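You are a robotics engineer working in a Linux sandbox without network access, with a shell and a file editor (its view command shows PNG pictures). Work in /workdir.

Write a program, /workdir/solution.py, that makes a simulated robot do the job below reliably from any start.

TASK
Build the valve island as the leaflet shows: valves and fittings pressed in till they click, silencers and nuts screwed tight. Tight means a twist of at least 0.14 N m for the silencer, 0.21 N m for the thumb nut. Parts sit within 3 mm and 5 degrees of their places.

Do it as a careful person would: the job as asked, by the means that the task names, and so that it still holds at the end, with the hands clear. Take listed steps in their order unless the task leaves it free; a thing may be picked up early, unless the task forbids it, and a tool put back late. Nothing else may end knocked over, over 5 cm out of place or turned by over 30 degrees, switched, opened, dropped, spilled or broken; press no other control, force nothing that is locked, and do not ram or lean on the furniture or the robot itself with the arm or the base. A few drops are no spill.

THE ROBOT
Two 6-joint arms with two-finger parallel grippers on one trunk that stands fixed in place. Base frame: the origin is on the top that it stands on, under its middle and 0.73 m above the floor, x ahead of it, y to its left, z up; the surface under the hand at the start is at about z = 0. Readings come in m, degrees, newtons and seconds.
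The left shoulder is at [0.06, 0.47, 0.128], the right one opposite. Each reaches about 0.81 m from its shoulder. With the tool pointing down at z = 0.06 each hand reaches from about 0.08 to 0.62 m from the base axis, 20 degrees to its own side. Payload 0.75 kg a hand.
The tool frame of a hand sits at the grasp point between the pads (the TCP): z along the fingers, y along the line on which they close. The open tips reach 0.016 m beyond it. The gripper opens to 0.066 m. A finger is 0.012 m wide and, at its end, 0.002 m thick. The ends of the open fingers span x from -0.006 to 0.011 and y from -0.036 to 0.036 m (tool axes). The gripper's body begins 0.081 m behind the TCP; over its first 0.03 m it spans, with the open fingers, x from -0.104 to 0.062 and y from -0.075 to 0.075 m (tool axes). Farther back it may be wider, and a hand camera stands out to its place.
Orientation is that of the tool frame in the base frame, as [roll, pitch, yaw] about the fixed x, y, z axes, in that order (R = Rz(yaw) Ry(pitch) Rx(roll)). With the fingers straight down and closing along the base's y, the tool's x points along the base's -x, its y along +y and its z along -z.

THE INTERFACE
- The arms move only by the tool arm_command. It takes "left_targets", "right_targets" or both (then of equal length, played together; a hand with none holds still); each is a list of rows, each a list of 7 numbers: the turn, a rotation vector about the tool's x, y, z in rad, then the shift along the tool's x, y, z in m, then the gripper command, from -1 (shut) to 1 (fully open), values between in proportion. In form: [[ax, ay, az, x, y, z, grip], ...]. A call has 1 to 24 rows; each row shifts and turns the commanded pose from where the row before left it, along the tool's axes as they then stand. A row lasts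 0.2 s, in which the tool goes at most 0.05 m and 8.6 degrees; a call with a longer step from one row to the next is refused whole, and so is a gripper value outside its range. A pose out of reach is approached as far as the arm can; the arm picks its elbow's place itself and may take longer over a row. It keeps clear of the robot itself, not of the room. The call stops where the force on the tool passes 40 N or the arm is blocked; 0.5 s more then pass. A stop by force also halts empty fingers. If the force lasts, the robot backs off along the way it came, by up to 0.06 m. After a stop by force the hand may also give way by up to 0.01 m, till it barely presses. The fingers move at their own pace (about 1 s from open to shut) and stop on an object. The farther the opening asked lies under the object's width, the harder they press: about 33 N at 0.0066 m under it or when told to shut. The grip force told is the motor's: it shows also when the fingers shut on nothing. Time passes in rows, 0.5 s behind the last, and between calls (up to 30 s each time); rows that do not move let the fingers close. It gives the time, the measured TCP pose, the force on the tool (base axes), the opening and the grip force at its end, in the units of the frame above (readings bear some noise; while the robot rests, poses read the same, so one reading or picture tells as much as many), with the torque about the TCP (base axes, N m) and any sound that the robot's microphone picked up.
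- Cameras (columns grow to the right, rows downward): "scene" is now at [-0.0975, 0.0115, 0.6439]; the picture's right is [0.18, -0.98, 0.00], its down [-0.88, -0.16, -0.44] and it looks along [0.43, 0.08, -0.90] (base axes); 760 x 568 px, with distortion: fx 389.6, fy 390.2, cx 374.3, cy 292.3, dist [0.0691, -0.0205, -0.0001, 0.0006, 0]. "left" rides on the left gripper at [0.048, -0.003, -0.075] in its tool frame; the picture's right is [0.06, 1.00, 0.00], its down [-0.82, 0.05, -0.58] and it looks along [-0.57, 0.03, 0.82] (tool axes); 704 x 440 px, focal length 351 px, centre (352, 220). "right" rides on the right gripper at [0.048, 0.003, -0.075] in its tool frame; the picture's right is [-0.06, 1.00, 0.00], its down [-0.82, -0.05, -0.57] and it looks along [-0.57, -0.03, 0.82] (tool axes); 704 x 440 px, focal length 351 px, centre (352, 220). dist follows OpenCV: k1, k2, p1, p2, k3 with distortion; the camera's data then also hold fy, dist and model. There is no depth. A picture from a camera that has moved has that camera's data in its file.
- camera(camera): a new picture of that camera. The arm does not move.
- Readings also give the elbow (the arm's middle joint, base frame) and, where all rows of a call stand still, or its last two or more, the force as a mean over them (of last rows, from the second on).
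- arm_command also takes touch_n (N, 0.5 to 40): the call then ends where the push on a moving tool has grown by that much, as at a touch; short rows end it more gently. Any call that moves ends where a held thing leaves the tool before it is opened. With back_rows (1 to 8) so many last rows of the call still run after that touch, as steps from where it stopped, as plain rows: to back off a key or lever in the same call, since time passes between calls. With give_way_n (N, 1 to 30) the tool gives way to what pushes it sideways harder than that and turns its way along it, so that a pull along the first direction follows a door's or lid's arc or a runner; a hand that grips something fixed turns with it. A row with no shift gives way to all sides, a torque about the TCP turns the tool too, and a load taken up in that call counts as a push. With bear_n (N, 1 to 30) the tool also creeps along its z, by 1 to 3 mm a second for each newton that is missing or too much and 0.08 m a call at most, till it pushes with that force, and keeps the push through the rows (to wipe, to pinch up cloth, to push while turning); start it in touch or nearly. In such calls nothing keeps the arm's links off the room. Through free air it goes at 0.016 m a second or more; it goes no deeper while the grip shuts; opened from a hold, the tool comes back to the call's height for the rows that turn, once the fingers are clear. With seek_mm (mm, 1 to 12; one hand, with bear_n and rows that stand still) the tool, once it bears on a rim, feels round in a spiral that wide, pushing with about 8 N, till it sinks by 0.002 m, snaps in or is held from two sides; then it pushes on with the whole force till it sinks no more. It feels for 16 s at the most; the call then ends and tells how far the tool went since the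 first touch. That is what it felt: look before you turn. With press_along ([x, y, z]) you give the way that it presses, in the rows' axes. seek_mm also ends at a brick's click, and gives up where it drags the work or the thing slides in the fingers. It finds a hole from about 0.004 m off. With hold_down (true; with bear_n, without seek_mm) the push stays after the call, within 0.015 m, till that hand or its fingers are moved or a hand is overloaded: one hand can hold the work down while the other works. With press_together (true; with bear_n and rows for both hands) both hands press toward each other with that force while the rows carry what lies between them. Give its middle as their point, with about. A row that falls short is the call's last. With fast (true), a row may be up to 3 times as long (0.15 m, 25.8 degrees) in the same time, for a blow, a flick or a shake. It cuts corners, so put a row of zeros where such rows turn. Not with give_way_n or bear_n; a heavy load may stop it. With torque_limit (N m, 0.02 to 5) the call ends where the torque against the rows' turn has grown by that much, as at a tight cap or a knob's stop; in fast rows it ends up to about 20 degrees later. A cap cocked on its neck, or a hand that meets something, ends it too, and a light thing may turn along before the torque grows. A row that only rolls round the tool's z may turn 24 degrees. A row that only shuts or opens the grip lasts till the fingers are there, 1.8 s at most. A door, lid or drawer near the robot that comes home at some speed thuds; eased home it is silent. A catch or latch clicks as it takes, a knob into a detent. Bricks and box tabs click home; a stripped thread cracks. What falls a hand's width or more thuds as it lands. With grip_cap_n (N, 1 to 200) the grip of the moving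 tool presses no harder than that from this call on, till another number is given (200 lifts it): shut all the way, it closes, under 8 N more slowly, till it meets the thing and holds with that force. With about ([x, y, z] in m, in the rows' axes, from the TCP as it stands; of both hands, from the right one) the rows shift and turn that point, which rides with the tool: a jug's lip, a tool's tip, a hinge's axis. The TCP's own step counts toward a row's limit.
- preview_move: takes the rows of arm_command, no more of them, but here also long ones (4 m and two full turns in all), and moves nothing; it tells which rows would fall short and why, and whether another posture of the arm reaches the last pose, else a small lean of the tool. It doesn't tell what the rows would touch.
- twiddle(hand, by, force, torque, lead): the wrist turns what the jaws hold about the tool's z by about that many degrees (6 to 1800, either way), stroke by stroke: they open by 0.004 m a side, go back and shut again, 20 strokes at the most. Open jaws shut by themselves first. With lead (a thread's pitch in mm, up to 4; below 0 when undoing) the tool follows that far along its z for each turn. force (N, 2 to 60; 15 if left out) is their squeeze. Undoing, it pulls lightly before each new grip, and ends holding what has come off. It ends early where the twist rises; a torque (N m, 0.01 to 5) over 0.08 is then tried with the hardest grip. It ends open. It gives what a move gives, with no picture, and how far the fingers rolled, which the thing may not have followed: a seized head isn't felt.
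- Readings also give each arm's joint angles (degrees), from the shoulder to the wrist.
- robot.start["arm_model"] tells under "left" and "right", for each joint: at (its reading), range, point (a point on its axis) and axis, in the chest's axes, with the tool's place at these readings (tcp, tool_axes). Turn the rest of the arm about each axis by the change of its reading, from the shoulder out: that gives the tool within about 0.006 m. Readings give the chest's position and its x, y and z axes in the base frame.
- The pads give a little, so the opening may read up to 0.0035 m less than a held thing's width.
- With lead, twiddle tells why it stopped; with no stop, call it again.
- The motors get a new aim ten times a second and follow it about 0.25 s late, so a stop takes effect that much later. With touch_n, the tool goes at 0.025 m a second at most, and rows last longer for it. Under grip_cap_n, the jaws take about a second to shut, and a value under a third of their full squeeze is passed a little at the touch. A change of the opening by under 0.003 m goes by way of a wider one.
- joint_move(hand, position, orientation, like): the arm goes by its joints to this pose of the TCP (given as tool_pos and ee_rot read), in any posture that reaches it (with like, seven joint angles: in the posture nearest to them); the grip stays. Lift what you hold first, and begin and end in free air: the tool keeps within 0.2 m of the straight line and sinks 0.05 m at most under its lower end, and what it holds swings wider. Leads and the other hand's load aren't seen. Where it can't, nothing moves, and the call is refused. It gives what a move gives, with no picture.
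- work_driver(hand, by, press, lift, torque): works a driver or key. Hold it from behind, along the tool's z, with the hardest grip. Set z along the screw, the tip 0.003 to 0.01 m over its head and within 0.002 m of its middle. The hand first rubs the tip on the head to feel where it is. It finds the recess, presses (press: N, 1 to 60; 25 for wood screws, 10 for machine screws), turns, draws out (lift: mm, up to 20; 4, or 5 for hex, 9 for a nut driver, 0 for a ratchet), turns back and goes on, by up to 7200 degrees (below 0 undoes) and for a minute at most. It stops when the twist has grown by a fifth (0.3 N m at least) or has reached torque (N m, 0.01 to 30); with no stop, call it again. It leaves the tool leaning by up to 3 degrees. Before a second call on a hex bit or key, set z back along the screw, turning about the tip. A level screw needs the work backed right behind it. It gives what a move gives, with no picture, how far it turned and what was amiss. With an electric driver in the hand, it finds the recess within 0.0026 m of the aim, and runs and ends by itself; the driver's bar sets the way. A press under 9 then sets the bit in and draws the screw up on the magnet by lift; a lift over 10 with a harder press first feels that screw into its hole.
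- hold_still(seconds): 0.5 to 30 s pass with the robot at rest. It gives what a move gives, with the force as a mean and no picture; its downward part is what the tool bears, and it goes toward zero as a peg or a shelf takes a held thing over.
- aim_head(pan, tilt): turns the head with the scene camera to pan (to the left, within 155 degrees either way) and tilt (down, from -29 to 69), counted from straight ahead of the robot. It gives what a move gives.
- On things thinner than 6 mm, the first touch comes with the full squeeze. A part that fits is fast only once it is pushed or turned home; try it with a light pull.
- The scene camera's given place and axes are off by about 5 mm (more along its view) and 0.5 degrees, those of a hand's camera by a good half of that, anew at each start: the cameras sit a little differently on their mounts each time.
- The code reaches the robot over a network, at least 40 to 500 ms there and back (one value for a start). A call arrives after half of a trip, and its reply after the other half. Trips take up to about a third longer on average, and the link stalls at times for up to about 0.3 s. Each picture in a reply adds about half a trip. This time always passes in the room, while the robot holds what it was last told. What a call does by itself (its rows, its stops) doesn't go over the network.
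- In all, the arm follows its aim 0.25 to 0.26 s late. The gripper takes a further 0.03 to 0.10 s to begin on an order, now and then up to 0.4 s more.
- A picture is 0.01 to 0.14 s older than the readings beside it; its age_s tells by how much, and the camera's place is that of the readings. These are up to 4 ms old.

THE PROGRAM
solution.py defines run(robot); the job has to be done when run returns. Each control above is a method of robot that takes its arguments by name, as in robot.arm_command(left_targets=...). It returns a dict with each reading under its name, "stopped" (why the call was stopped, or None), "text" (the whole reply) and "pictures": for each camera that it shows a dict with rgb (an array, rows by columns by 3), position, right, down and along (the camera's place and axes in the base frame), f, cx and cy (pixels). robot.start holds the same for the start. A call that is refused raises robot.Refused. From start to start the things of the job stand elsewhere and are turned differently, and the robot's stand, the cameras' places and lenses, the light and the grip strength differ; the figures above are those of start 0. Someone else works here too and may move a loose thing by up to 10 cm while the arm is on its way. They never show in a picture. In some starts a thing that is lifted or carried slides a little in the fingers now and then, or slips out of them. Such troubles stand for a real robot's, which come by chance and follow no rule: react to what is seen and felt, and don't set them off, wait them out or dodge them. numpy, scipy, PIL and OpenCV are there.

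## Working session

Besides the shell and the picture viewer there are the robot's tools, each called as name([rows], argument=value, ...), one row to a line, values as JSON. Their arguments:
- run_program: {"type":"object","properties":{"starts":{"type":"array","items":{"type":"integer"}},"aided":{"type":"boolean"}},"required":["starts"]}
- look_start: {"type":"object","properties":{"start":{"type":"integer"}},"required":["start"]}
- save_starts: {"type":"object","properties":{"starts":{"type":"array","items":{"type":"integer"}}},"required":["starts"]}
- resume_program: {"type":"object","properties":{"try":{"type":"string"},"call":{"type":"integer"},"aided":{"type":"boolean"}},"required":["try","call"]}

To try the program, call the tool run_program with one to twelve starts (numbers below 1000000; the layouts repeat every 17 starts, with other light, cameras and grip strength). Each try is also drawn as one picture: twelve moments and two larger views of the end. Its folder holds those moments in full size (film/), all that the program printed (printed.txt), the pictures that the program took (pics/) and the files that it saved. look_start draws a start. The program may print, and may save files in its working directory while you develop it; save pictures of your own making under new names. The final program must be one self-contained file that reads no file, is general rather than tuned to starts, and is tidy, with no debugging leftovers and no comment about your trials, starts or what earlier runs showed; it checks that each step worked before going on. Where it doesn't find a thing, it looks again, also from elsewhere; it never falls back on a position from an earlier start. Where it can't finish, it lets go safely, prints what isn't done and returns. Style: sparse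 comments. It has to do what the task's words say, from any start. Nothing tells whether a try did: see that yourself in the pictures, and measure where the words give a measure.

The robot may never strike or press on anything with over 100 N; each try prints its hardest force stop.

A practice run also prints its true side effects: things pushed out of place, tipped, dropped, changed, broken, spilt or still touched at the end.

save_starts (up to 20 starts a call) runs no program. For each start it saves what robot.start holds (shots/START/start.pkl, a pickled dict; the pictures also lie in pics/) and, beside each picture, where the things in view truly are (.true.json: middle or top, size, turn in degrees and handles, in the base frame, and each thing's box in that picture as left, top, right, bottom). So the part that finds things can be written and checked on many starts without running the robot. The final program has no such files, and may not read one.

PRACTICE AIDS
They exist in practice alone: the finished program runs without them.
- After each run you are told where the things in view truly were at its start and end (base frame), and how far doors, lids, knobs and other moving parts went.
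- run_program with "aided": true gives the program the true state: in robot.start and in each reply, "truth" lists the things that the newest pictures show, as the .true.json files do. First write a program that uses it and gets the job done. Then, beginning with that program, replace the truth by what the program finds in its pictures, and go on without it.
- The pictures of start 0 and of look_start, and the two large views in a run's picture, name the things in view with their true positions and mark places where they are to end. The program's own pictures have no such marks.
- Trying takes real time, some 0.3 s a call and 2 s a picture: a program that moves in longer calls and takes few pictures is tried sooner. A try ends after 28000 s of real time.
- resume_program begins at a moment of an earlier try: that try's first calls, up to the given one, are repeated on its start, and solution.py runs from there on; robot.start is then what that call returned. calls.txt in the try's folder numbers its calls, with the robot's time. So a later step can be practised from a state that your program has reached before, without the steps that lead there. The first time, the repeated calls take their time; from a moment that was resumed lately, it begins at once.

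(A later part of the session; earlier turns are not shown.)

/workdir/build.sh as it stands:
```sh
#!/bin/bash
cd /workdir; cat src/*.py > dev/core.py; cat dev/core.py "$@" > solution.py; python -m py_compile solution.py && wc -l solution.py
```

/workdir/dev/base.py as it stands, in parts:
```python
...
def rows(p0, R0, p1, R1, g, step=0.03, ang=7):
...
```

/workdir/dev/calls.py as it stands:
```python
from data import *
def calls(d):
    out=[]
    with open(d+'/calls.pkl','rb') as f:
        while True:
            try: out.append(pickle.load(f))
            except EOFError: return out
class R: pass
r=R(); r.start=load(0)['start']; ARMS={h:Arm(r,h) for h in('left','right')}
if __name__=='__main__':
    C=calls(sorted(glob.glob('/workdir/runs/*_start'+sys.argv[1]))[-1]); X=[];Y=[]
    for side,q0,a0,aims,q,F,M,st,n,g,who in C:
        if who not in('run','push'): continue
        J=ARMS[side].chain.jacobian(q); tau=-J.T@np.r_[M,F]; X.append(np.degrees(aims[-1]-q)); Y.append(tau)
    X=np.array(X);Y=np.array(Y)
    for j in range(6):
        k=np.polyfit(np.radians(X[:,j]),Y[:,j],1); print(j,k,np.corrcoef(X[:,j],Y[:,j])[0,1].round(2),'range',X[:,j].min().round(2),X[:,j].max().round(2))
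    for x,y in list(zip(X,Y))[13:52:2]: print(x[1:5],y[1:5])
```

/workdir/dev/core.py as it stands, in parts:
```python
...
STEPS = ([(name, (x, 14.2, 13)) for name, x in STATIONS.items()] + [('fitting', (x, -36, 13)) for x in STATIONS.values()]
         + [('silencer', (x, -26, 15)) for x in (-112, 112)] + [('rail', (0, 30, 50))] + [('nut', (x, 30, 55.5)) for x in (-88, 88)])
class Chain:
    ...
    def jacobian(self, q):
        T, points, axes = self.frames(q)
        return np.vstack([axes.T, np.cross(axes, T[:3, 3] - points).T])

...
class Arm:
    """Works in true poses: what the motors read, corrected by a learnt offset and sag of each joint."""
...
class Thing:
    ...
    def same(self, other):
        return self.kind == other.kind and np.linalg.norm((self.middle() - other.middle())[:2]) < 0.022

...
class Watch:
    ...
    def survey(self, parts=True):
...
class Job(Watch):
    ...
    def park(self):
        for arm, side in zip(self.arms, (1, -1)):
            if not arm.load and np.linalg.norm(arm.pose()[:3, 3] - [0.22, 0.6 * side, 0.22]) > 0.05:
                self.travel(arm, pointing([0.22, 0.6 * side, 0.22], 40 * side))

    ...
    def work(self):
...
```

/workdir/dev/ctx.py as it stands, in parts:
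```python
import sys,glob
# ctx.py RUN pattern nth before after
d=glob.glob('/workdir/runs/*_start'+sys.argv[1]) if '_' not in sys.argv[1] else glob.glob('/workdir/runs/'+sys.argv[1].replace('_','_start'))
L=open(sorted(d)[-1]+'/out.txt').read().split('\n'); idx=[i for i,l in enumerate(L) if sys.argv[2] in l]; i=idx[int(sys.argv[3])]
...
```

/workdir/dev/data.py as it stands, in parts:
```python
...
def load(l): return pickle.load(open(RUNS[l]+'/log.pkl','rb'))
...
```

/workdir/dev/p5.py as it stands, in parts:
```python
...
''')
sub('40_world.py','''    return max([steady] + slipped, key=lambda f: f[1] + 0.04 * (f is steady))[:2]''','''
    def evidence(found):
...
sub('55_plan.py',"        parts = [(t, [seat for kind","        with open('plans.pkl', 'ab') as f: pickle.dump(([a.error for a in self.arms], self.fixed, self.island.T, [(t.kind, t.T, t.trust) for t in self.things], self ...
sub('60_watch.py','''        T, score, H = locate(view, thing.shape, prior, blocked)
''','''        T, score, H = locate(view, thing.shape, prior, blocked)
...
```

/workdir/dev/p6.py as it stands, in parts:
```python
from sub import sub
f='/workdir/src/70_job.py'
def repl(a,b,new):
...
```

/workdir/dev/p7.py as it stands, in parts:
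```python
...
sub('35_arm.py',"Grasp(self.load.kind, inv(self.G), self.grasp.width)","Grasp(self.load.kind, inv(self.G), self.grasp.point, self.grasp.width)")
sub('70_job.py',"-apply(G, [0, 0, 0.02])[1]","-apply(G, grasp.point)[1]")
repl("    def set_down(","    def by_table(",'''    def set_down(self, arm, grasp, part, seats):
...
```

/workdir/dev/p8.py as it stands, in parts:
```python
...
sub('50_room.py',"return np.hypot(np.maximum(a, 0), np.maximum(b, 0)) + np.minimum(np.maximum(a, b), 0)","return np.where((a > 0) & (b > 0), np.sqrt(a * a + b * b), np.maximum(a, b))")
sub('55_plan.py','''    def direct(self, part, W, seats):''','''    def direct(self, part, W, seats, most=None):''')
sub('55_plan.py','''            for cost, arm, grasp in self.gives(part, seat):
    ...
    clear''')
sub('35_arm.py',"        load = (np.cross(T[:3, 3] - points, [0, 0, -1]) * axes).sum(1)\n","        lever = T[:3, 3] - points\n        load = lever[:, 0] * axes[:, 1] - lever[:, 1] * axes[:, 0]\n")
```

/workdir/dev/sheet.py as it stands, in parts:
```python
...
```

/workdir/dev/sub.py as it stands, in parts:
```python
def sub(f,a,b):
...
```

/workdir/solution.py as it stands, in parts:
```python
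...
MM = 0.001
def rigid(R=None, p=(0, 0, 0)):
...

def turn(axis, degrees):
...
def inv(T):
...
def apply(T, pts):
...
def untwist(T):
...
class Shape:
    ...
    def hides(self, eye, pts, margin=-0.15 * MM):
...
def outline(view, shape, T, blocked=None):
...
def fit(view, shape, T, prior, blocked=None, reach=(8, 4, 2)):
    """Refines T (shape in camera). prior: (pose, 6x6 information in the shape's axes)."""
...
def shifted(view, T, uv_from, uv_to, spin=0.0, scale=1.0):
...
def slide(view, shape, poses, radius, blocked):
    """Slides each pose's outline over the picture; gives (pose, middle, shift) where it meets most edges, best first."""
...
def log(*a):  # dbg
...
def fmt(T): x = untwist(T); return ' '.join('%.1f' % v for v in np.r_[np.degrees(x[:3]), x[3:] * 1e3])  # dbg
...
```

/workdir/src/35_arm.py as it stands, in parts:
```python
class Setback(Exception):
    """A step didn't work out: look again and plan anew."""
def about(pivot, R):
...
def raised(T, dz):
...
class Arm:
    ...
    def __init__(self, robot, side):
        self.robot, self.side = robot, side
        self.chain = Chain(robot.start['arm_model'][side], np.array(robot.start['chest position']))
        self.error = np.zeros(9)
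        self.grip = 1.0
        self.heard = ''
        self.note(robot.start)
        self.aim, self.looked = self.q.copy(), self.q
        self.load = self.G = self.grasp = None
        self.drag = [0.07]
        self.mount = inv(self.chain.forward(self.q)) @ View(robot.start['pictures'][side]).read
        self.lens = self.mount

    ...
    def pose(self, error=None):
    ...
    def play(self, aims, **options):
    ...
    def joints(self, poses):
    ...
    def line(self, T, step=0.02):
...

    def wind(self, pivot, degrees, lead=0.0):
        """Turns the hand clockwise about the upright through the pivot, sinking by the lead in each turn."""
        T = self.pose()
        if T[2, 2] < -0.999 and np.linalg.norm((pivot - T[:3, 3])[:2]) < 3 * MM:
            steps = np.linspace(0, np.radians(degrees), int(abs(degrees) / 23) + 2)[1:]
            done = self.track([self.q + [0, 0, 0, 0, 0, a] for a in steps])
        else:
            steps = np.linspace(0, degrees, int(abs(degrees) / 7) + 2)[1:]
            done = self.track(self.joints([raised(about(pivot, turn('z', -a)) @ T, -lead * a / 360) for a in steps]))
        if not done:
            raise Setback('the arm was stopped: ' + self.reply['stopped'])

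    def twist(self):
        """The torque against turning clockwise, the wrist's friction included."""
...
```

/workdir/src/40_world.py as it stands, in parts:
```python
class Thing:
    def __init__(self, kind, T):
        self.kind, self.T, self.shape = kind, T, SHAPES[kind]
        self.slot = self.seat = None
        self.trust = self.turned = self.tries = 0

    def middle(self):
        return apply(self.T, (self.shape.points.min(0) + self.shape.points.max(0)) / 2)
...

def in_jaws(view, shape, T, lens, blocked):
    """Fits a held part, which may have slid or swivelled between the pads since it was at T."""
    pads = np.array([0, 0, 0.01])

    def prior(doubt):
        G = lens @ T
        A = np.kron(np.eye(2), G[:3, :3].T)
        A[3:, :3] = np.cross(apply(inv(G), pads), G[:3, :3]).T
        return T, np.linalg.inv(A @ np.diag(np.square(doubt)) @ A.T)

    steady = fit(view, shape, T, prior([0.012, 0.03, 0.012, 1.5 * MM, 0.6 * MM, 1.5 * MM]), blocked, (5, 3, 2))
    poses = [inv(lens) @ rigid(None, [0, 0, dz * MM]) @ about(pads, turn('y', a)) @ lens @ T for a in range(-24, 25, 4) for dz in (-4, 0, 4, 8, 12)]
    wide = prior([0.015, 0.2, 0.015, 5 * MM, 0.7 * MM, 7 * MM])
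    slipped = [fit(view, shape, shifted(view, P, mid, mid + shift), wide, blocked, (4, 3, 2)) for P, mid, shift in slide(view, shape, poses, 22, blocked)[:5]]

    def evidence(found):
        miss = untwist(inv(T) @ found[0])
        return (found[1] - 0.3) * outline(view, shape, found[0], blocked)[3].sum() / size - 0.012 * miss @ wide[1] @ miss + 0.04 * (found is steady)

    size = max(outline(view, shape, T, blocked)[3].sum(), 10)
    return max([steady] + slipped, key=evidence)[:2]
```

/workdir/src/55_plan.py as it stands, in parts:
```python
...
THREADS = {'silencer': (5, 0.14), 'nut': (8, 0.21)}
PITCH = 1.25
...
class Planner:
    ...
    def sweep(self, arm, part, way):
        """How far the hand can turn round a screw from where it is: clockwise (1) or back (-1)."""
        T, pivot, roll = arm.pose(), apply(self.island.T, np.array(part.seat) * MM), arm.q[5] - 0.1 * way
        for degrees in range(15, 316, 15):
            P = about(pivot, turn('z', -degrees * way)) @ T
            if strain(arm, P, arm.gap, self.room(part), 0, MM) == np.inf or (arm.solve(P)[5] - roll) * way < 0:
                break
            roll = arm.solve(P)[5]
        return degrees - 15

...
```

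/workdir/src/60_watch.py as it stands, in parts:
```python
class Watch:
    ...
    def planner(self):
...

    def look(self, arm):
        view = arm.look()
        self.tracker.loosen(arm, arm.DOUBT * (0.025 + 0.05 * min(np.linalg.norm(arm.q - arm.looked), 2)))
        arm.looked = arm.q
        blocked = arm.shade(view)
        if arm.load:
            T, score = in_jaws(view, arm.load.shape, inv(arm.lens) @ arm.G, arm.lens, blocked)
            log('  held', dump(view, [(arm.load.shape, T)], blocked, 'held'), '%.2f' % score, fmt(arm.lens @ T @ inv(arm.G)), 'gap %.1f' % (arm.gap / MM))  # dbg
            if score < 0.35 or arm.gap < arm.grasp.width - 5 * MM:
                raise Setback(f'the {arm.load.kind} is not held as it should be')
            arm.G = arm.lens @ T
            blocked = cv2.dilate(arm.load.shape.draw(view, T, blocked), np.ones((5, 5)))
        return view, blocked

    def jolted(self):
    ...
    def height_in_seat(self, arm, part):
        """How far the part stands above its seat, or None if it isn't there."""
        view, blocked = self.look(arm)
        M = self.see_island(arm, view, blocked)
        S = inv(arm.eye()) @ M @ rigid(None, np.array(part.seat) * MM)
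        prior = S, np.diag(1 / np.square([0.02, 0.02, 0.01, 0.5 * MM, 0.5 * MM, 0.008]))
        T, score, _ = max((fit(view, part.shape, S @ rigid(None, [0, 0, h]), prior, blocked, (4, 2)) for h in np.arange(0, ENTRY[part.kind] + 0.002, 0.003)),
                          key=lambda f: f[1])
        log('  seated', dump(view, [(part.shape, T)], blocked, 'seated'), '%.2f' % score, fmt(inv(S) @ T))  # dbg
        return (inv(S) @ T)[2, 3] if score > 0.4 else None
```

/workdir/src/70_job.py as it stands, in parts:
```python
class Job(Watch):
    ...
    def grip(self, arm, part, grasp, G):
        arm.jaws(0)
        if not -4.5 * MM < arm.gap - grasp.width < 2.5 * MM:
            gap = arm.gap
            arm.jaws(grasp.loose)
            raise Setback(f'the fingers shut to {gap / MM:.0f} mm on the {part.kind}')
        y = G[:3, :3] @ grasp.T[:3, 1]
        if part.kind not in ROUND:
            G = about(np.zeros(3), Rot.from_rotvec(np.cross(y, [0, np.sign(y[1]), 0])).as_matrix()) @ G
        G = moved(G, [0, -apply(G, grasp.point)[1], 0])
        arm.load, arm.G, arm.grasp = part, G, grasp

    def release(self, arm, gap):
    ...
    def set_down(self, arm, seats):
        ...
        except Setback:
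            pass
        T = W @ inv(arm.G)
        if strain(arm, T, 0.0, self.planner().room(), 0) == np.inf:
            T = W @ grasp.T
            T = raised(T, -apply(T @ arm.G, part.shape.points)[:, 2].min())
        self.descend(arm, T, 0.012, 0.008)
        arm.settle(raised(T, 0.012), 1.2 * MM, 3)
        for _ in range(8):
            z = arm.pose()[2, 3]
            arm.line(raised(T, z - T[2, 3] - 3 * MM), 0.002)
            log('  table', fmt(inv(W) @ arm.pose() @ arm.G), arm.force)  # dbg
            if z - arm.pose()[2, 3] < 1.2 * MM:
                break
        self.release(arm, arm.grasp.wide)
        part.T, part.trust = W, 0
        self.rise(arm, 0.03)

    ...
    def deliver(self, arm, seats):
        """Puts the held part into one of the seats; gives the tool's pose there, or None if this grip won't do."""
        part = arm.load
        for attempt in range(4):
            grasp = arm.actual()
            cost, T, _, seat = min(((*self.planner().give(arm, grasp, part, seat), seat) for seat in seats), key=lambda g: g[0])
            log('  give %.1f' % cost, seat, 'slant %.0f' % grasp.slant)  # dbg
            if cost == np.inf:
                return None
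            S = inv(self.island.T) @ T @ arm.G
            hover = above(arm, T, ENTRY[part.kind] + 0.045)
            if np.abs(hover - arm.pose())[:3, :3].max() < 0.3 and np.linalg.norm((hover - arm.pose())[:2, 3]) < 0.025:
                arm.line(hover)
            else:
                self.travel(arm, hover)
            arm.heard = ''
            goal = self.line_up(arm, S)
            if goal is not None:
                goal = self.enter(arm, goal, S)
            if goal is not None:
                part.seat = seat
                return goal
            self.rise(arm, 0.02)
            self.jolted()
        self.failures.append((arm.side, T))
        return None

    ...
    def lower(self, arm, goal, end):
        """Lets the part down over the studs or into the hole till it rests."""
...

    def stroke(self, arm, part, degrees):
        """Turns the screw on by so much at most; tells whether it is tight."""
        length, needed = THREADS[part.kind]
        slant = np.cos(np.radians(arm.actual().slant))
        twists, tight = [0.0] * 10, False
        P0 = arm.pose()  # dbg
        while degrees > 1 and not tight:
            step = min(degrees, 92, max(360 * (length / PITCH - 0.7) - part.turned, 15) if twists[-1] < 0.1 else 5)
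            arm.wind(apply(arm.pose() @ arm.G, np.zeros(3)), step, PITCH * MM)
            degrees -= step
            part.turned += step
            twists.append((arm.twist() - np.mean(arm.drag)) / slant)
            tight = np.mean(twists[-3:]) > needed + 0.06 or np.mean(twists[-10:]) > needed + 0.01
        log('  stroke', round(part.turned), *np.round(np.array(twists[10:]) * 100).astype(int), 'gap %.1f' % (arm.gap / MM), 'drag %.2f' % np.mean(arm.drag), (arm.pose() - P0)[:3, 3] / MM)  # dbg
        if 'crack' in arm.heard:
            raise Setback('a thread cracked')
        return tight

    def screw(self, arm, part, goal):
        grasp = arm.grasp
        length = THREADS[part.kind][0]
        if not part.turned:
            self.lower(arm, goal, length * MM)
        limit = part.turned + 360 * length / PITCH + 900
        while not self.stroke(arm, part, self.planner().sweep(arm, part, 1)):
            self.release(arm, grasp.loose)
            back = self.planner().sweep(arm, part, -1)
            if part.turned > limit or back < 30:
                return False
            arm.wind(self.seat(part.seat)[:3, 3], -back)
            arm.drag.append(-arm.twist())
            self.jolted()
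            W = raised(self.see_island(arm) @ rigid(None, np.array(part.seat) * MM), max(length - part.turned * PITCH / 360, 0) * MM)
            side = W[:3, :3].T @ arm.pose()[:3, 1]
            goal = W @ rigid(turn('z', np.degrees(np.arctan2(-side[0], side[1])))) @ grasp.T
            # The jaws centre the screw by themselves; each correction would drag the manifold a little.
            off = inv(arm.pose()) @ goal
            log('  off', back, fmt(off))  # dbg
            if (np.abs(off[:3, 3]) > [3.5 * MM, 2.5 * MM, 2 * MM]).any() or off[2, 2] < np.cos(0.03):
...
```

```bash
cd /workdir; for s in 51 52; do echo == $s; grep -E "RATE|SETBACK|INJECT|TRUTH|STOP|wider|way" runs/018_start$s/out.txt | cut -c1-120; grep -E "^  (press|feel)" runs/018_start$s/out.txt | awk '{print $1=="press"?$2:"f", $NF=="True"?"!":""}' | xargs; done; grep -E "table|set down" runs/018_start52/out.txt | head -24 | cut -c1-80
```

```text
== 51
RATE 0
  wider 0.50 0.51
  wider 0.47 0.48
SETBACK the silencer is not as it was seen
  wider 0.49 0.49
  wider 0.49 0.51
  wider 0.49 0.50
  wider 0.45 0.50
  wider 0.50 0.50
  wider 0.48 0.49
  wider 0.50 0.50
f 6 10 14 ! f 6 10 14 ! f 6 10 14 18 ! f f 6 10 14 ! f 6 10 14 ! f 6 10 14 ! 6 10 14 ! 6 10 14 ! f f
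== 52
RATE 0
  wider 0.48 0.51
  wider 0.46 0.48
SETBACK the fitting is not home
SETBACK the fitting is not in its seat
  wider 0.49 0.49
  wider 0.49 0.52
  wider 0.39 0.57
f f 6 10 ! f f 6 10 14 18 ! f f 6 10 14 ! f 6 10 14 ! f 6 10 ! f 6 10 14 18 f 6 10 ! 6 10 14 18 ! 6 10 14 ! f f f f
  set down 0.0 -0.0 -150.0 120.0 -20.0 0.0
  table 0.1 0.1 0.2 0.3 2.4 10.3 [-1.6  7.9  0.2]
  table -0.5 0.1 0.1 -0.4 -1.2 6.5 [ 0.6 -6.7 -1.3]
  table -0.1 0.2 -0.1 -1.1 -0.9 3.2 [ 0.5 -1.7  1.8]
  table 0.2 -0.2 -0.1 0.2 -0.4 0.4 [ 0.8 -2.4  4.1]
  table 0.3 -0.3 -0.0 1.0 0.4 0.3 [-0.7  7.8  4.4]
  set down -0.0 0.0 -150.0 220.0 80.0 0.0
  table -0.0 -0.3 0.3 -0.7 -0.4 7.7 [-0.7 -0.7  1.2]
  table 0.3 0.1 0.1 -1.8 0.2 3.8 [0.  1.6 0.5]
  table -0.0 0.2 0.1 -0.7 1.2 3.7 [0.1 5.5 2.7]
  set down 0.0 0.0 30.0 160.0 -60.0 0.0
  table -0.2 -0.2 -0.1 -0.0 -1.1 8.1 [0.5 1.  1.5]
  table 0.2 -0.3 0.0 -0.6 0.3 5.5 [-0.2  1.4  2. ]
  table -0.0 0.2 0.2 -1.2 -0.5 0.9 [-2.  -4.4  1.1]
  table 0.0 0.1 -0.2 0.4 -0.3 -0.8 [-2.3 -2.9  4.6]
  table -0.1 -0.1 -0.1 0.5 -0.2 -1.0 [-0.7 -4.1 10.8]
  set down 0.0 90.0 0.0 140.0 100.0 7.5
  table 0.1 -0.1 -0.1 -8.6 2.7 -0.9 [ 0.7 -1.3  1.9]
  table 0.2 -0.1 -0.2 -5.3 -2.4 0.3 [-1.4  5.1  0.1]
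  table -0.1 0.1 0.3 -1.8 0.2 -0.9 [ 0.4 -3.2  7.1]
  table 0.2 -0.0 0.0 -1.6 -0.0 -0.2 [-1.4 -0.5 10.5]
  set down -0.0 -0.0 0.0 260.0 100.0 0.0
  table -0.1 -0.1 -0.1 0.6 0.4 7.6 [-0.1 -1.6  3.4]
  table -0.1 0.3 0.1 -0.1 -1.9 4.7 [0.6 3.6 3.2]
```

```bash
cd /workdir; grep -E "stroke|  off|DONE (sil|nut)" runs/018_start52/out.txt | cut -c3-130 | sed 's/gap.*drag//; s/-0\.0/0/g' | head -50
```

```text
stroke 300 1 0 3 0  0.07 [ 1.43 -1.19 -0.79]
off 300 0.4 0.6 0 -0.4 -1.9 -0.7
stroke 600 5 3 3 4  0.07 [ 1.55 -1.49 -0.87]
off 300 0.6 1.1 0 2.0 -2.0 -2.1
stroke 900 2 1 -1 0  0.07 [-1.17  0.02 -0.66]
off 300 -0.1 0.4 0.0 0.0 -1.8 -0.2
stroke 1200 0 0 5 0 3  0.06 [ 1.24 -4.06 -0.63]
off 300 -1.3 0.4 0.0 2.6 6.3 -0.2
stroke 1450 1 2 -1 -1 3 2 -1 2 2 1 6 1 -3 3 8 22 18 26  0.06 [-0.39  0.01 -0.79]
NE silencer (112, -26, 15) real 1205 sim 1533.2
stroke 300 1 2 5 6  0.07 [-2.3  -0.39 -1.37]
off 300 0.4 0.5 0 1.8 -2.5 -1.1
stroke 600 4 3 6 4  0.05 [-1.99 -0.89 -0.98]
off 300 0.5 0.5 0 -0.2 -2.2 -3.8
stroke 900 0 8 6 6  0.05 [-0.49 -0.32 -0.92]
off 300 -0.2 0.2 0.0 -0.6 -0.3 1.0
stroke 1200 3 9 9 6 8  0.05 [-0.73  0.11 -0.78]
off 300 0.1 0.2 0 -1.1 -0.6 1.8
stroke 1435 3 4 5 4 6 2 5 5 6 3 6 2 7 4 20 26 30  0.05 [-1.3   0.91 -0.75]
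NE silencer (-112, -26, 15) real 1444 sim 1799.0
stroke 285 0 5 5 10  0.06 [ 0.95 -0.46 -1.34]
off 300 0.0 -1.3 0.0 -0.6 -1.4 -4.0
stroke 585 3 3 -1 3  0.07 [ 1.4  -2.44 -1.39]
off 300 -0.3 0.9 0.0 2.9 0.6 -4.1
stroke 885 -1 2 3 3  0.07 [-2.73 -2.43 -0.47]
off 300 -0.3 0.4 0.0 -0.9 0.2 0.6
stroke 1185 0 4 1 -3  0.07 [-0.35 -0.88 -0.84]
off 300 -0.1 0.5 0.0 -0.4 -0.8 1.5
stroke 1485 -1 3 3 4  0.07 [ 0.77 -1.06 -0.51]
off 300 -0.3 0.3 0.0 -1.6 -0.9 2.5
stroke 1785 3 -1 4 -2  0.07 [-1.17 -2.2  -0.3 ]
off 300 0.0 0.5 0 0.0 -2.0 0.8
stroke 2085 5 1 2 3 5 1  0.06 [ 0.56 -1.33 -0.9 ]
off 300 0 0.4 0.0 -1.3 -1.8 1.9
stroke 2300 4 3 3 1 -2 1 3 3 5 -1 5 9 20 20 24 26 33  0.06 [ 1.73 -0.19 -0.68]
NE nut (88, 30, 55.5) real 1853 sim 2228.8
stroke 45 -4  0.06 [0.08 0.41 1.07]
off 45 0.3 -7.8 -0.1 -0.1 -0.8 -6.5
stroke 105 4  0.06 [-2.85  2.83  1.77]
off 75 0.3 -0.4 -0.2 1.0 5.6 8.6
stroke 180 -1  0.06 [-1.4   1.82  2.48]
off 75 -0.4 0.9 0.2 9.3 -1.2 7.9
stroke 255 -8  0.05 [-2.68  2.68  2.07]
off 75 0.5 -0.1 -0.3 -0.5 2.3 -0.9
stroke 345 -11  0.05 [-2.07  2.57  2.3 ]
off 90 1.2 0.0 -0.7 -0.9 -2.2 -4.1
stroke 420 -10  0.05 [-2.3   2.1   2.55]
off 75 0.2 -0.3 -0.1 2.8 -1.2 5.8
stroke 510 -8  0.05 [-3.17  3.76  2.53]
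off 90 0.9 0.3 -0.5 -0.8 -2.3 -2.6
```

```bash
cd /workdir; grep -E "stroke|  off|DONE (sil|nut)" runs/018_start52/out.txt | cut -c3-130 | sed 's/gap.*drag//; s/-0\.0/0/g' | tail -11; python dev/ctx.py 52 "fitting is not home" 0 22 22 held,scan,cal,see,overlap
```

```text
off 90 0.0 0.8 0 11.5 -5.9 5.8
stroke 1890 2  0.04 [-1.32  2.75  2.34]
off 90 0.0 0.8 0 3.8 -0.7 1.5
stroke 1995 17 28 34 11  0.04 [-5.61  5.62  2.53]
off 105 0.9 -0.3 -0.5 -1.9 -5.7 -6.7
stroke 2100 -5 3 0 9 -6  0.04 [-5.78  5.79  1.9 ]
off 105 1.0 0.0 -0.6 -0.1 -2.0 -4.4
stroke 2205 -9 2 7 8 10 16 24 21 13 18 20  0.04 [05 -1.59  2.51]
off 105 -1.0 1.2 0.6 16.7 -2.1 2.9
stroke 2235 14 25 26 37  0.04 [-2.07  0.16  0.37]
NE nut (-88, 30, 55.5) real 2496 sim 2871.2
== 52 270
in 21.6 -6.2 0.1 4.1 14.5 3.1
give 2.9 (16, -36, 13) slant 24
rel 0.7 -0.2 0.3 4.0 11.7 53.6
rel 0.5 -0.5 -0.1 0.4 1.4 28.0
rel -0.3 -0.5 0.1 0.6 0.2 17.0
down 0 0.1 0 -0.6 1.2 5.7 [-1.5 -1.6  2. ]
in 0.2 -0.5 0.1 -0.6 1.5 5.3
press 6 0.4 0.8 -0.6 -3.1 1.4 -0.4 [-2.1 -5.2  6.3] False
press 10 0 0.2 -0.5 0.2 -0.2 -0.7 [ 1.2  3.2 14.6] False
press 14 -0.1 0.2 -0.4 0.1 -0.5 -0.8 [ 1.3  0.5 17.2] False
press 18 0.5 0.4 0.5 1.4 8.1 -9.0 [ 0.7  6.4 16.3] False
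seated #133 0.38 0.2 -0.1 0 0.1 0.1 -28.2
SETBACK the fitting is not home
seated #137 0.19 0.3 -0.1 0 -0.1 -0.1 4.6
SETBACK the fitting is not in its seat
plan 1.8 fitting right (15, 0, 0) (16, -36, 13)
miss -0.1 -0.2 0.5 -1.2 -0.4 0.1
miss 0 0 -0.3 0.2 -0.3 2.0
give 1.2 (16, -36, 13) slant 0
rel -0.5 -0.5 0 2.3 -1.4 56.0
rel -0.5 -0.2 -0.2 1.4 -1.8 30.9
```

```bash
cd /workdir/dev && cat > c4.py <<'E'
from calls import *
K=Arm.STIFF
for s in sys.argv[1:]:
  C=calls(sorted(glob.glob('/workdir/runs/*_start'+s))[-1])
  for side in ('left','right'):
    A=ARMS[side]; rows=[[] for j in range(6)]; res=[]
    for sd,q0,a0,aims,q,F,M,st,n,g,who in C:
        if sd!=side or st: continue
        lead=np.degrees(-A.chain.jacobian(q).T@np.r_[M,F]/K)
        if who in('nudge',): res.append(np.degrees(aims[-1]-q)-lead)
        if who=='track' and len(aims)>3:
            for j in range(6):
                d=aims[-1][j]-aims[-3][j]; tot=q[j]-q0[j]
                if .01<abs(tot) and d*tot>0: rows[j].append((np.sign(tot),lead[j]))
    print(s,side,'resid',np.median(res,0),np.std(res,0))
    print('   ',*['%s/%s'%tuple('%.2f(%.2f)'%(np.median(r[r[:,0]==k,1]),np.subtract(*np.percentile(r[r[:,0]==k,1],[75,25]))) for k in(-1,1)) for r in map(np.array,rows)])
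E
python c4.py 51 52
```

```text
51 left resid [ 0.02 -0.26  0.1   0.01 -0.26  0.06] [0.25 0.56 0.37 0.21 0.88 0.26]
    -0.07(0.12)/0.03(0.09) -0.08(0.34)/0.10(0.27) -0.31(0.32)/0.25(0.27) 0.08(0.28)/-0.06(0.12) 0.06(0.21)/0.14(0.62) -0.08(0.03)/0.10(0.05)
51 right resid [ 0.   -0.13 -0.1  -0.09 -0.14  0.01] [0.29 0.5  0.43 0.22 0.74 0.32]
    0.04(0.14)/0.10(0.12) -0.23(0.33)/0.11(0.24) -0.40(0.28)/0.25(0.24) 0.10(0.36)/-0.10(0.33) 0.11(0.27)/-0.01(0.80) -0.07(0.04)/0.11(0.05)
52 left resid [ 0.09  0.    0.25 -0.   -0.04 -0.03] [0.26 0.58 0.56 0.26 1.02 0.22]
    -0.06(0.16)/0.08(0.16) -0.27(0.34)/0.09(0.32) -0.30(0.36)/0.27(0.21) 0.17(0.31)/-0.09(0.29) 0.07(0.34)/0.14(0.52) -0.07(0.05)/0.08(0.04)
52 right resid [-0.04 -0.3   0.03 -0.02 -0.37  0.03] [0.35 0.62 0.63 0.23 1.02 0.27]
    -0.16(0.56)/0.13(0.37) -0.19(0.33)/-0.01(0.35) -0.40(0.38)/0.27(0.19) 0.09(0.24)/0.02(0.30) 0.10(0.34)/0.04(1.59) -0.05(0.04)/0.07(0.07)
```

```bash
cd /workdir; python dev/ctx.py 52 "fitting is not home" 0 62 0 scan,cal,see,overlap | head -42
```

```text
== 52 270
rel -0.2 -0.1 -0.2 0.2 -0.1 17.3
down 0.1 0.1 0 0.2 0.6 8.1 [-1.1  0.   1.9]
feel 0 0 0 0.2 0.6 6.4 [1.3 3.2 3.6]
held #103 0.45 0 -0.2 0 0.1 0 -0.1 gap 13.7
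in 0.4 0.1 0.2 0.4 0.8 6.2
press 6 0.1 0.1 0.1 0.4 0.6 2.7 [2.7 4.8 7.8] False
press 10 -0.2 -0.1 0.2 0.4 0.4 -0.7 [ 2.1  4.3 10.5] True
DONE fitting (48, -36, 13) real 515 sim 693.0
plan 1.8 fitting right (15, 0, 0) (16, -36, 13)
miss -0.4 0 0 -0.8 0.3 -1.7
miss 0.1 -0.2 0.1 -0.8 -1.1 -1.7
miss -0.2 0 -0.3 0.1 0.4 -1.2
held #111 0.74 -0.2 -0.3 0 -0.2 -0.2 0.1 gap 13.3
give 1.6 (16, -36, 13) slant 0
held #112 0.70 0.2 -0.3 0 0 0 0 gap 13.3
rel 0.7 0 0.2 0.1 -0.2 48.6
held #114 0.67 0.1 0 0 0 0 -0.1 gap 13.3
rel -0.1 -0.4 -0.3 0.2 -0.6 34.6
held #116 0.41 0 -0.2 0 0.1 0 -0.1 gap 13.3
rel 0.1 0.1 -0.1 -1.9 0 10.9
held #118 0.61 -0.1 0 0 0 0 -0.1 gap 13.3
rel 0.2 -0.1 0.4 -0.1 1.1 15.7
held #120 0.52 0 -0.4 0 -0.1 0 0.1 gap 13.7
rel 0.4 -0.2 -0.1 0.6 0.3 13.1
down 0.1 -0.3 -0.2 0.8 -0.7 8.4 [3.3 2.5 2. ]
feel -0.4 -0.1 -0.1 0.1 0.2 6.9 [-3.7 -3.7 -1.8]
held #122 0.56 0.1 -22.7 0 -3.2 -0.3 5.5 gap 13.7
in 21.6 -6.2 0.1 4.1 14.5 3.1
give 2.9 (16, -36, 13) slant 24
held #124 0.54 0.2 -0.4 0.1 -0.2 0 0.3 gap 13.7
rel 0.7 -0.2 0.3 4.0 11.7 53.6
held #126 0.51 0.2 -0.2 0.1 -0.1 0 0.3 gap 13.7
rel 0.5 -0.5 -0.1 0.4 1.4 28.0
held #128 0.55 0.2 0.2 0.1 -0.1 0.1 0 gap 13.7
rel -0.3 -0.5 0.1 0.6 0.2 17.0
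down 0 0.1 0 -0.6 1.2 5.7 [-1.5 -1.6  2. ]
held #130 0.54 0.2 -0.2 0.1 0.1 0 -0.1 gap 13.7
in 0.2 -0.5 0.1 -0.6 1.5 5.3
press 6 0.4 0.8 -0.6 -3.1 1.4 -0.4 [-2.1 -5.2  6.3] False
press 10 0 0.2 -0.5 0.2 -0.2 -0.7 [ 1.2  3.2 14.6] False
press 14 -0.1 0.2 -0.4 0.1 -0.5 -0.8 [ 1.3  0.5 17.2] False
```

```bash
cd /workdir; python dev/sheet.py 1 4 52/111:560,250,900,600 52/116:560,250,900,600 52/122:560,250,900,600 52/124:560,250,900,600 52/128:560,250,900,600 52/130:560,250,900,600 52/103:560,250,900,600 52/133:560,250,900,600
```

```text
(no output)
```

View /workdir/v/a.png

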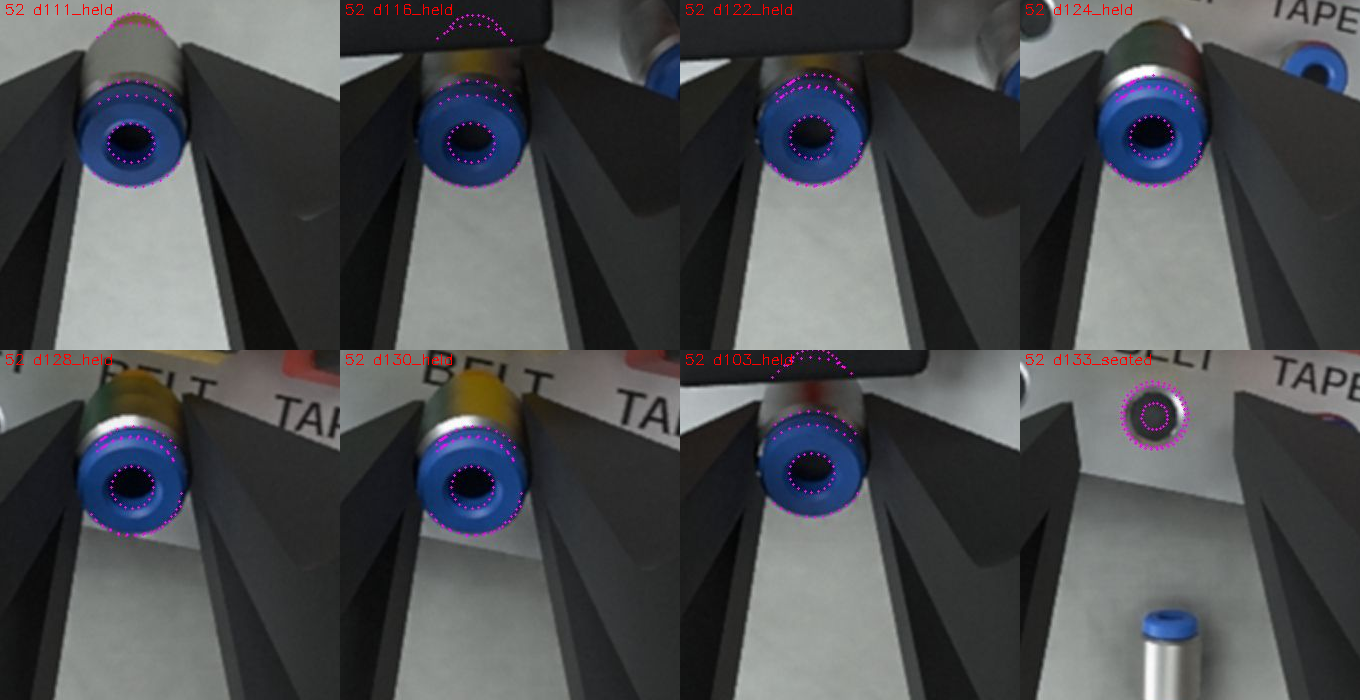

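```bash
cd /workdir/dev && cat > c5.py <<'E'
from calls import *
S=Arm.STICK
for s in sys.argv[1:]:
  C=calls(sorted(glob.glob('/workdir/runs/*_start'+s))[-1])
  for side in ('left','right'):
    out=[]
    for j in range(6):
        rev=[];same=[]
        for sd,q0,a0,aims,q,F,M,st,n,g,who in C:
            if sd!=side or st or who!='track' or len(aims)<3: continue
            d=np.diff(aims[:,j]); sg=np.sign(aims[-1,j]-a0[j]); l0=(a0-q0)[j]/S[j]
            if (d*sg<-1e-6).any() or abs(q[j]-q0[j])<.004 or np.abs(q-q0)[:3].max()>.2: continue
            res=np.degrees(q[j]-aims[-1,j]+sg*S[j])*sg
            if l0*sg<-.9: rev.append(res)
            elif l0*sg>.9: same.append(res)
        f=lambda x:'%5.2f(%.2f)'%(np.median(x),np.subtract(*np.percentile(x,[84,16]))/2) if len(x)>3 else '     -     '
        out.append(f(rev)+'/'+f(same))
    print(s,side[0],*out)
E
python c5.py 51 52
```

```text
51 l  0.03(0.11)/ 0.01(0.18) -0.16(0.19)/ 0.02(0.33) -0.00(1.29)/-0.03(0.19)  0.16(0.22)/ 0.01(0.26)  0.13(0.41)/-0.02(0.28) -0.10(16.37)/ 0.05(0.63)
51 r  0.21(0.12)/ 0.12(0.09) -0.02(0.09)/ 0.09(0.20)  0.10(0.29)/ 0.04(0.27)  0.04(0.17)/ 0.14(0.18)  0.24(0.31)/ 0.02(0.34)  0.52(0.41)/-0.10(0.52)
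52 l -0.00(0.14)/ 0.01(0.14) -0.13(0.30)/ 0.05(0.22)  0.07(0.53)/-0.09(0.44)  0.19(0.13)/ 0.14(0.10)  0.01(0.27)/-0.11(0.34)  0.19(0.29)/ 0.07(0.42)
52 r -0.00(0.08)/ 0.06(0.11) -0.13(0.28)/ 0.00(0.20)  0.22(0.33)/-0.20(0.38)  0.11(0.17)/ 0.10(0.20)  0.07(0.24)/-0.14(0.38)  0.22(0.22)/-0.02(0.55)
```

```bash
cd /workdir/dev && cat > p9.py <<'E'
from sub import sub
f='/workdir/src/70_job.py'
def repl(a,b,new):
    s=open(f).read(); i=s.index(a); j=s.index(b); open(f,'w').write(s[:i]+new+s[j:])
sub('60_watch.py','''    def look(self, arm):
''','''    def screened(self, view, arm, shape, T, blocked):
        """The mask, with those edges of a part added that the island hides."""
        idx, uv = outline(view, shape, T)[:2]
        eye, blocked = inv(self.island.T) @ arm.eye(), blocked.copy()
        for u, v in uv[self.island.shape.hides(eye[:3, 3], apply(eye @ T, shape.p[idx]), 0.5 * MM)]:
            cv2.circle(blocked, (int(u), int(v)), 6, 1, -1)
        return blocked

    def look(self, arm):
''')
sub('60_watch.py','''            T, score = in_jaws(view, arm.load.shape, inv(arm.lens) @ arm.G, arm.lens, blocked)
''','''            T = inv(arm.lens) @ arm.G
            T, score = in_jaws(view, arm.load.shape, T, inv(arm.lens) @ arm.taken, arm.lens, self.screened(view, arm, arm.load.shape, T, blocked))
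''')
sub('60_watch.py','''        prior = S, np.diag''','''        blocked = self.screened(view, arm, part.shape, S, blocked)
        prior = S, np.diag''')
sub('60_watch.py',"        return (inv(S) @ T)[2, 3] if score > 0.4 else None","        return (inv(S) @ T)[2, 3] if score > 0.4 and (inv(S) @ T)[2, 3] > -5 * MM else None")
sub('35_arm.py',"self.load = self.G = self.grasp = None","self.load = self.G = self.taken = self.grasp = None")
sub('70_job.py',"arm.load, arm.G, arm.grasp = part, G, grasp","arm.load, arm.G, arm.taken, arm.grasp = part, G, G, grasp")
s=open('/workdir/src/40_world.py').read()
s=s[:s.index("def in_jaws")]+'''def in_jaws(view, shape, last, first, lens, blocked):
    """Fits a held part, which may have slid or swivelled between the pads since it was first taken."""
    pads = np.array([0, 0, 0.01])

    def prior(T, doubt):
        G = lens @ T
        A = np.kron(np.eye(2), G[:3, :3].T)
        A[3:, :3] = np.cross(apply(inv(G), pads), G[:3, :3]).T
        return T, np.linalg.inv(A @ np.diag(np.square(doubt)) @ A.T)

    def evidence(found):
        miss = untwist(inv(first) @ found[0])
        shown = min(outline(view, shape, found[0], blocked)[3].sum() / size, 1.1)
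        return (found[1] - 0.3) * shown - 0.012 * miss @ wide[1] @ miss + 0.04 * (found is steady)

    size = max(outline(view, shape, first, blocked)[3].sum(), 10)
    steady, kept = (fit(view, shape, T, prior(T, [0.012, 0.03, 0.012, 1.5 * MM, 0.6 * MM, 1.5 * MM]), blocked, (5, 3, 2)) for T in (last, first))
    poses = [inv(lens) @ rigid(None, [0, 0, dz * MM]) @ about(pads, turn('y', a)) @ lens @ first for a in range(-20, 21, 4) for dz in (-4, 0, 4, 8, 12)]
    wide = prior(first, [0.015, 0.15, 0.015, 4 * MM, 0.7 * MM, 7 * MM])
    slipped = [fit(view, shape, shifted(view, P, mid, mid + shift), wide, blocked, (4, 3, 2)) for P, mid, shift in slide(view, shape, poses, 22, blocked)[:6]]
    return max([steady, kept] + slipped, key=evidence)[:2]
'''
open('/workdir/src/40_world.py','w').write(s)
sub('35_arm.py','''    def wind(self''','''    def touch_down(self, most):
        """Sinks till the tool stays behind its aim."""
        self.line(raised(self.pose(), -4 * MM), 0.002)
        T, lead = self.pose(), self.aim - self.joints([self.pose()])[0]
        for depth in np.arange(2 * MM, most, 2 * MM):
            if not self.play([self.joints([raised(T, -depth)])[0] + lead] * 2) or self.pose()[2, 3] - T[2, 3] + depth > 3.5 * MM:
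                break
            log('  sink %.1f %.1f' % (depth / MM, (self.pose()[2, 3] - T[2, 3] + depth) / MM), self.force)  # dbg

    def wind(self''')
repl("        for _ in range(8):\n            z = arm.pose()","        self.release(arm, arm.grasp.wide)",'''        arm.touch_down(0.024)
        log('  table', fmt(inv(W) @ arm.pose() @ arm.G), arm.force)  # dbg
''')
repl("    def stroke(","            self.jolted()\n            W = raised",'''    def stroke(self, arm, part, degrees):
        """Turns the screw on by so much at most; tells whether it is tight."""
        length, needed = THREADS[part.kind]
        full, slanted = 360 * length / PITCH, arm.grasp.slant > 5
        twists, tight = [], False
        while degrees > 1 and not tight:
            if slanted:
                step = min(degrees, 92 if part.turned < full else 30)
            else:
                step = min(degrees, 92, max(full - 250 - part.turned, 15 if sum(twists[-1:]) < 0.1 else 5))
            arm.wind(apply(arm.pose() @ arm.G, np.zeros(3)), step, PITCH * MM)
            degrees -= step
            part.turned += step
            twists.append(arm.twist() - np.mean(arm.drag))
            if part.turned < full - 250:
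                part.running.append(twists[-1])
            tight = not slanted and part.turned > full - 150 and (sum(twists[-3:]) / 3 > needed + 0.06 or sum(twists[-10:]) / 10 > needed + 0.01)
        log('  stroke', round(part.turned), *np.round(np.array(twists) * 100).astype(int), 'gap %.1f' % (arm.gap / MM), 'drag %.2f' % np.mean(arm.drag))  # dbg
        if 'crack' in arm.heard:
            raise Setback('a thread cracked')
        # A slanted hand feels the twist poorly, so it turns on till the pads surely slip, which takes more than is asked.
        return tight or slanted and part.turned > 1.15 * full and len(twists) > 1 and np.mean(twists) - np.median(part.running) > 0.6 * needed

    def screw(self, arm, part, goal):
        grasp = arm.grasp
        length = THREADS[part.kind][0]
        if not part.turned:
            self.lower(arm, goal, length * MM)
        limit = part.turned + 360 * length / PITCH + 900
        while not self.stroke(arm, part, self.planner().sweep(arm, part, 1)):
            self.release(arm, grasp.loose)
            back = self.planner().sweep(arm, part, -1)
            if part.turned > limit or back < 30:
                return False
            arm.wind(part.T[:3, 3], -back)
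            if grasp.slant < 5:
                arm.drag.append(-arm.twist())
''')
sub('40_world.py',"        self.trust = self.turned = self.tries = 0\n","        self.trust = self.turned = self.tries = 0\n        self.running = []\n")
sub('55_plan.py',"T, pivot, roll = arm.pose(), apply(self.island.T, np.array(part.seat) * MM), arm.q[5] - 0.1 * way","T, pivot, roll = arm.pose(), apply(arm.pose() @ arm.G, np.zeros(3)), arm.q[5] - 0.1 * way")
E
python p9.py; cd ..; sed -i 's/RATES = .*/RATES = [0, .3, .3]/' dev/inj.py; ./build.sh dev/inj.py; python -m pyflakes solution.py 2>/dev/null | head; grep -n "def screw" -A36 src/70_job.py | tail -24
```

```text
1807 solution.py
267-                arm.drag.append(-arm.twist())
268-            self.jolted()
269-            W = raised(self.see_island(arm) @ rigid(None, np.array(part.seat) * MM), max(length - part.turned * PITCH / 360, 0) * MM)
270-            side = W[:3, :3].T @ arm.pose()[:3, 1]
271-            goal = W @ rigid(turn('z', np.degrees(np.arctan2(-side[0], side[1])))) @ grasp.T
272-            # The jaws centre the screw by themselves; each correction would drag the manifold a little.
273-            off = inv(arm.pose()) @ goal
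274-            log('  off', back, fmt(off))  # dbg
275-            if (np.abs(off[:3, 3]) > [3.5 * MM, 2.5 * MM, 2 * MM]).any() or off[2, 2] < np.cos(0.03):
276-                arm.settle(goal, 0.7 * MM, 4)
277-            self.grip(arm, part, grasp, inv(grasp.T))
278-            if part.turned < 500:
279-                arm.push(2)
280-        return True
281-
282-    def regrip(self, part):
283-        """Takes hold again of a part that sits in its seat but isn't home."""
284-        def find():
285-            height = self.height_in_seat(arm, part)
286-            if height is None:
287-                self.things.remove(part)
288-                raise Setback(f'the {part.kind} is not in its seat')
289-            part.T = raised(self.seat(part.seat), height)
290-            return raised(self.island.T @ held, height)
```

```bash
cd /workdir; cat > dev/smoke.py <<'E'


def run(robot):
    job = Job(robot); job.park(); job.survey()
    job.things = [t for t in job.things]
    job.wanted = lambda: ['long rack', 'wide rack'] + [k for k, _ in STEPS]
    job.todo = [s for s in STEPS if s[0] == 'silencer'][:1]
    job.work()
E
./build.sh dev/smoke.py
```

```text
1772 solution.py
```

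run_program(starts=[68], aided=true)

```text
start 68: the program ran to its end; ended at 301 s after 132 calls; force stops 0; side effects: none; picture: runs/019_start68/film.png
truly, at the start (base frame, m): manifold middle [0.271, 0.07, 0.038], turned -95.0 degrees; clamp rail middle [0.141, 0.251, 0.015], turned -113.0 degrees; kick valve middle [0.444, 0.191, 0.03], turned 28.0 degrees; lift valve middle [0.243, 0.377, 0.03], turned -45.0 degrees; belt valve middle [0.391, 0.016, 0.03], turned 30.0 degrees; tape valve middle [0.205, 0.455, 0.03], turned 31.0 degrees; tube fitting middle [0.363, 0.085, 0.016], turned 114.0 degrees; tube fitting middle [0.067, -0.063, 0.016], turned 29.0 degrees; tube fitting middle [0.42, -0.042, 0.016], turned 76.0 degrees; tube fitting middle [0.176, -0.151, 0.016], turned -72.0 degrees; silencer middle [0.271, -0.283, 0.026], turned 130.0 degrees; silencer middle [0.242, -0.146, 0.026], turned -66.0 degrees; thumb nut middle [0.198, -0.273, 0.014], turned -90.0 degrees; thumb nut middle [0.119, 0.046, 0.014], turned -33.0 degrees; fittings rack middle [0.333, -0.246, 0.01], turned -93.0 degrees; leaflet middle [0.605, 0.012, 0.133], turned -86.0 degrees
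truly, at the end (base frame, m): manifold middle [0.348, 0.178, 0.038], turned -12.0 degrees; clamp rail middle [0.141, 0.251, 0.015], turned -113.0 degrees; kick valve middle [0.469, 0.239, 0.011], turned 17.0 degrees; lift valve middle [0.243, 0.377, 0.03], turned -45.0 degrees; belt valve middle [0.479, 0.062, 0.011], turned -37.0 degrees; tape valve middle [0.205, 0.455, 0.03], turned 31.0 degrees; tube fitting middle [0.399, 0.317, 0.008], turned -88.0 degrees; tube fitting middle [0.067, -0.063, 0.016], turned 29.0 degrees; tube fitting middle [0.42, -0.042, 0.016], turned 76.0 degrees; tube fitting middle [0.176, -0.151, 0.016], turned -72.0 degrees; silencer middle [0.271, -0.283, 0.026], turned 130.0 degrees; silencer middle [0.233, 0.177, 0.041], turned 147.0 degrees; thumb nut middle [0.198, -0.273, 0.014], turned -90.0 degrees; thumb nut middle [0.119, 0.046, 0.014], turned -33.0 degrees; valve rack middle [0.341, 0.343, 0.01], turned -93.0 degrees; leaflet middle [0.605, 0.012, 0.133], turned -86.0 degrees
```

```bash
cd /workdir; grep -vE "see|scan|cal|overlap|rel" runs/019_start68/out.txt | cut -c1-100 | sed 's/-0\.0/0/g'
```

```text
  manifold 0.00 0.79 0 0.0 -94.3 260.6 64.9 0
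plan 5.0 silencer left (24, 30, 0.5) (-112, -26, 15)
  miss 0.2 -0.1 0.2 0.7 -0.4 -0.2
  miss 0 0.1 -0.2 1.5 -1.0 -1.6
  miss 0.0 -0.1 0.0 0.9 -0.6 -1.2
  held #12 0.82 0.1 0.1 0.1 0.4 0.2 0.3 gap 22.6
  give 4.1 (-112, -26, 15) slant 30
  held #13 0.78 0 -1.4 0 -0.1 0 -0.3 gap 22.6
  held #15 0.76 0.1 0.3 0.0 0 0 0.0 gap 22.6
  held #17 0.75 0.1 0.0 0.0 0 0 0 gap 22.6
  held #19 0.76 0.0 0.0 0.0 0.0 0 0 gap 22.5
  down 0.0 0.0 0.1 0.1 0.3 5.8 [-0.4 -0.5  6.7]
  held #21 0.74 0 -0.1 0 0.2 -0.1 0.2 gap 22.5
  in 0.2 0.2 0.1 -0.2 0.8 5.5
  rests 0.2 0.1 0.1 0.2 0.2 5.6 [-1.3  2.7  7.3]
  stroke 120 0 -12 gap 22.5 drag 0.07
  off 300 -0.1 -2.0 -0.1 -3.1 1.2 0.7
  stroke 420 8 -15 8 -12 gap 22.4 drag 0.07
  off 225 0.7 -1.1 0.4 -0.3 0.1 -1.9
  stroke 645 -16 -5 -15 gap 22.5 drag 0.07
  off 300 0.9 -1.7 0.6 -0.5 2.5 -0.2
  stroke 945 -9 -10 1 -17 gap 22.4 drag 0.07
  off 300 0.5 0.5 0.3 1.2 -0.6 -0.4
  stroke 1245 -13 -7 -16 -11 gap 22.5 drag 0.07
  off 300 0.9 1.4 0.5 1.8 0.4 -0.4
  stroke 1545 -9 8 20 12 gap 17.7 drag 0.07
  wider 0.13 0.14
SETBACK the manifold is not where it was
  manifold 0.08 0.73 0.0 0.0 -12.8 347.4 180.6 0.0
  seated #32 0.76 0.0 0 0 0.1 0.3 -0.6
  seated #34 0.75 0.1 0.1 0 0.0 0.3 -0.2
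  miss 0.5 -0.2 0.2 -0.2 -1.1 -0.8
  seated #36 0.77 0.2 0.3 0 0 0.5 0
  miss -0.3 -0.1 0.1 0.4 0.2 0.1
  stroke 1565 38 34 gap 22.6 drag 0.07
  seated #38 0.76 -0.1 0.0 0.0 0.1 0.3 -0.2
DONE silencer (-112, -26, 15) real 206 sim 300.4
```

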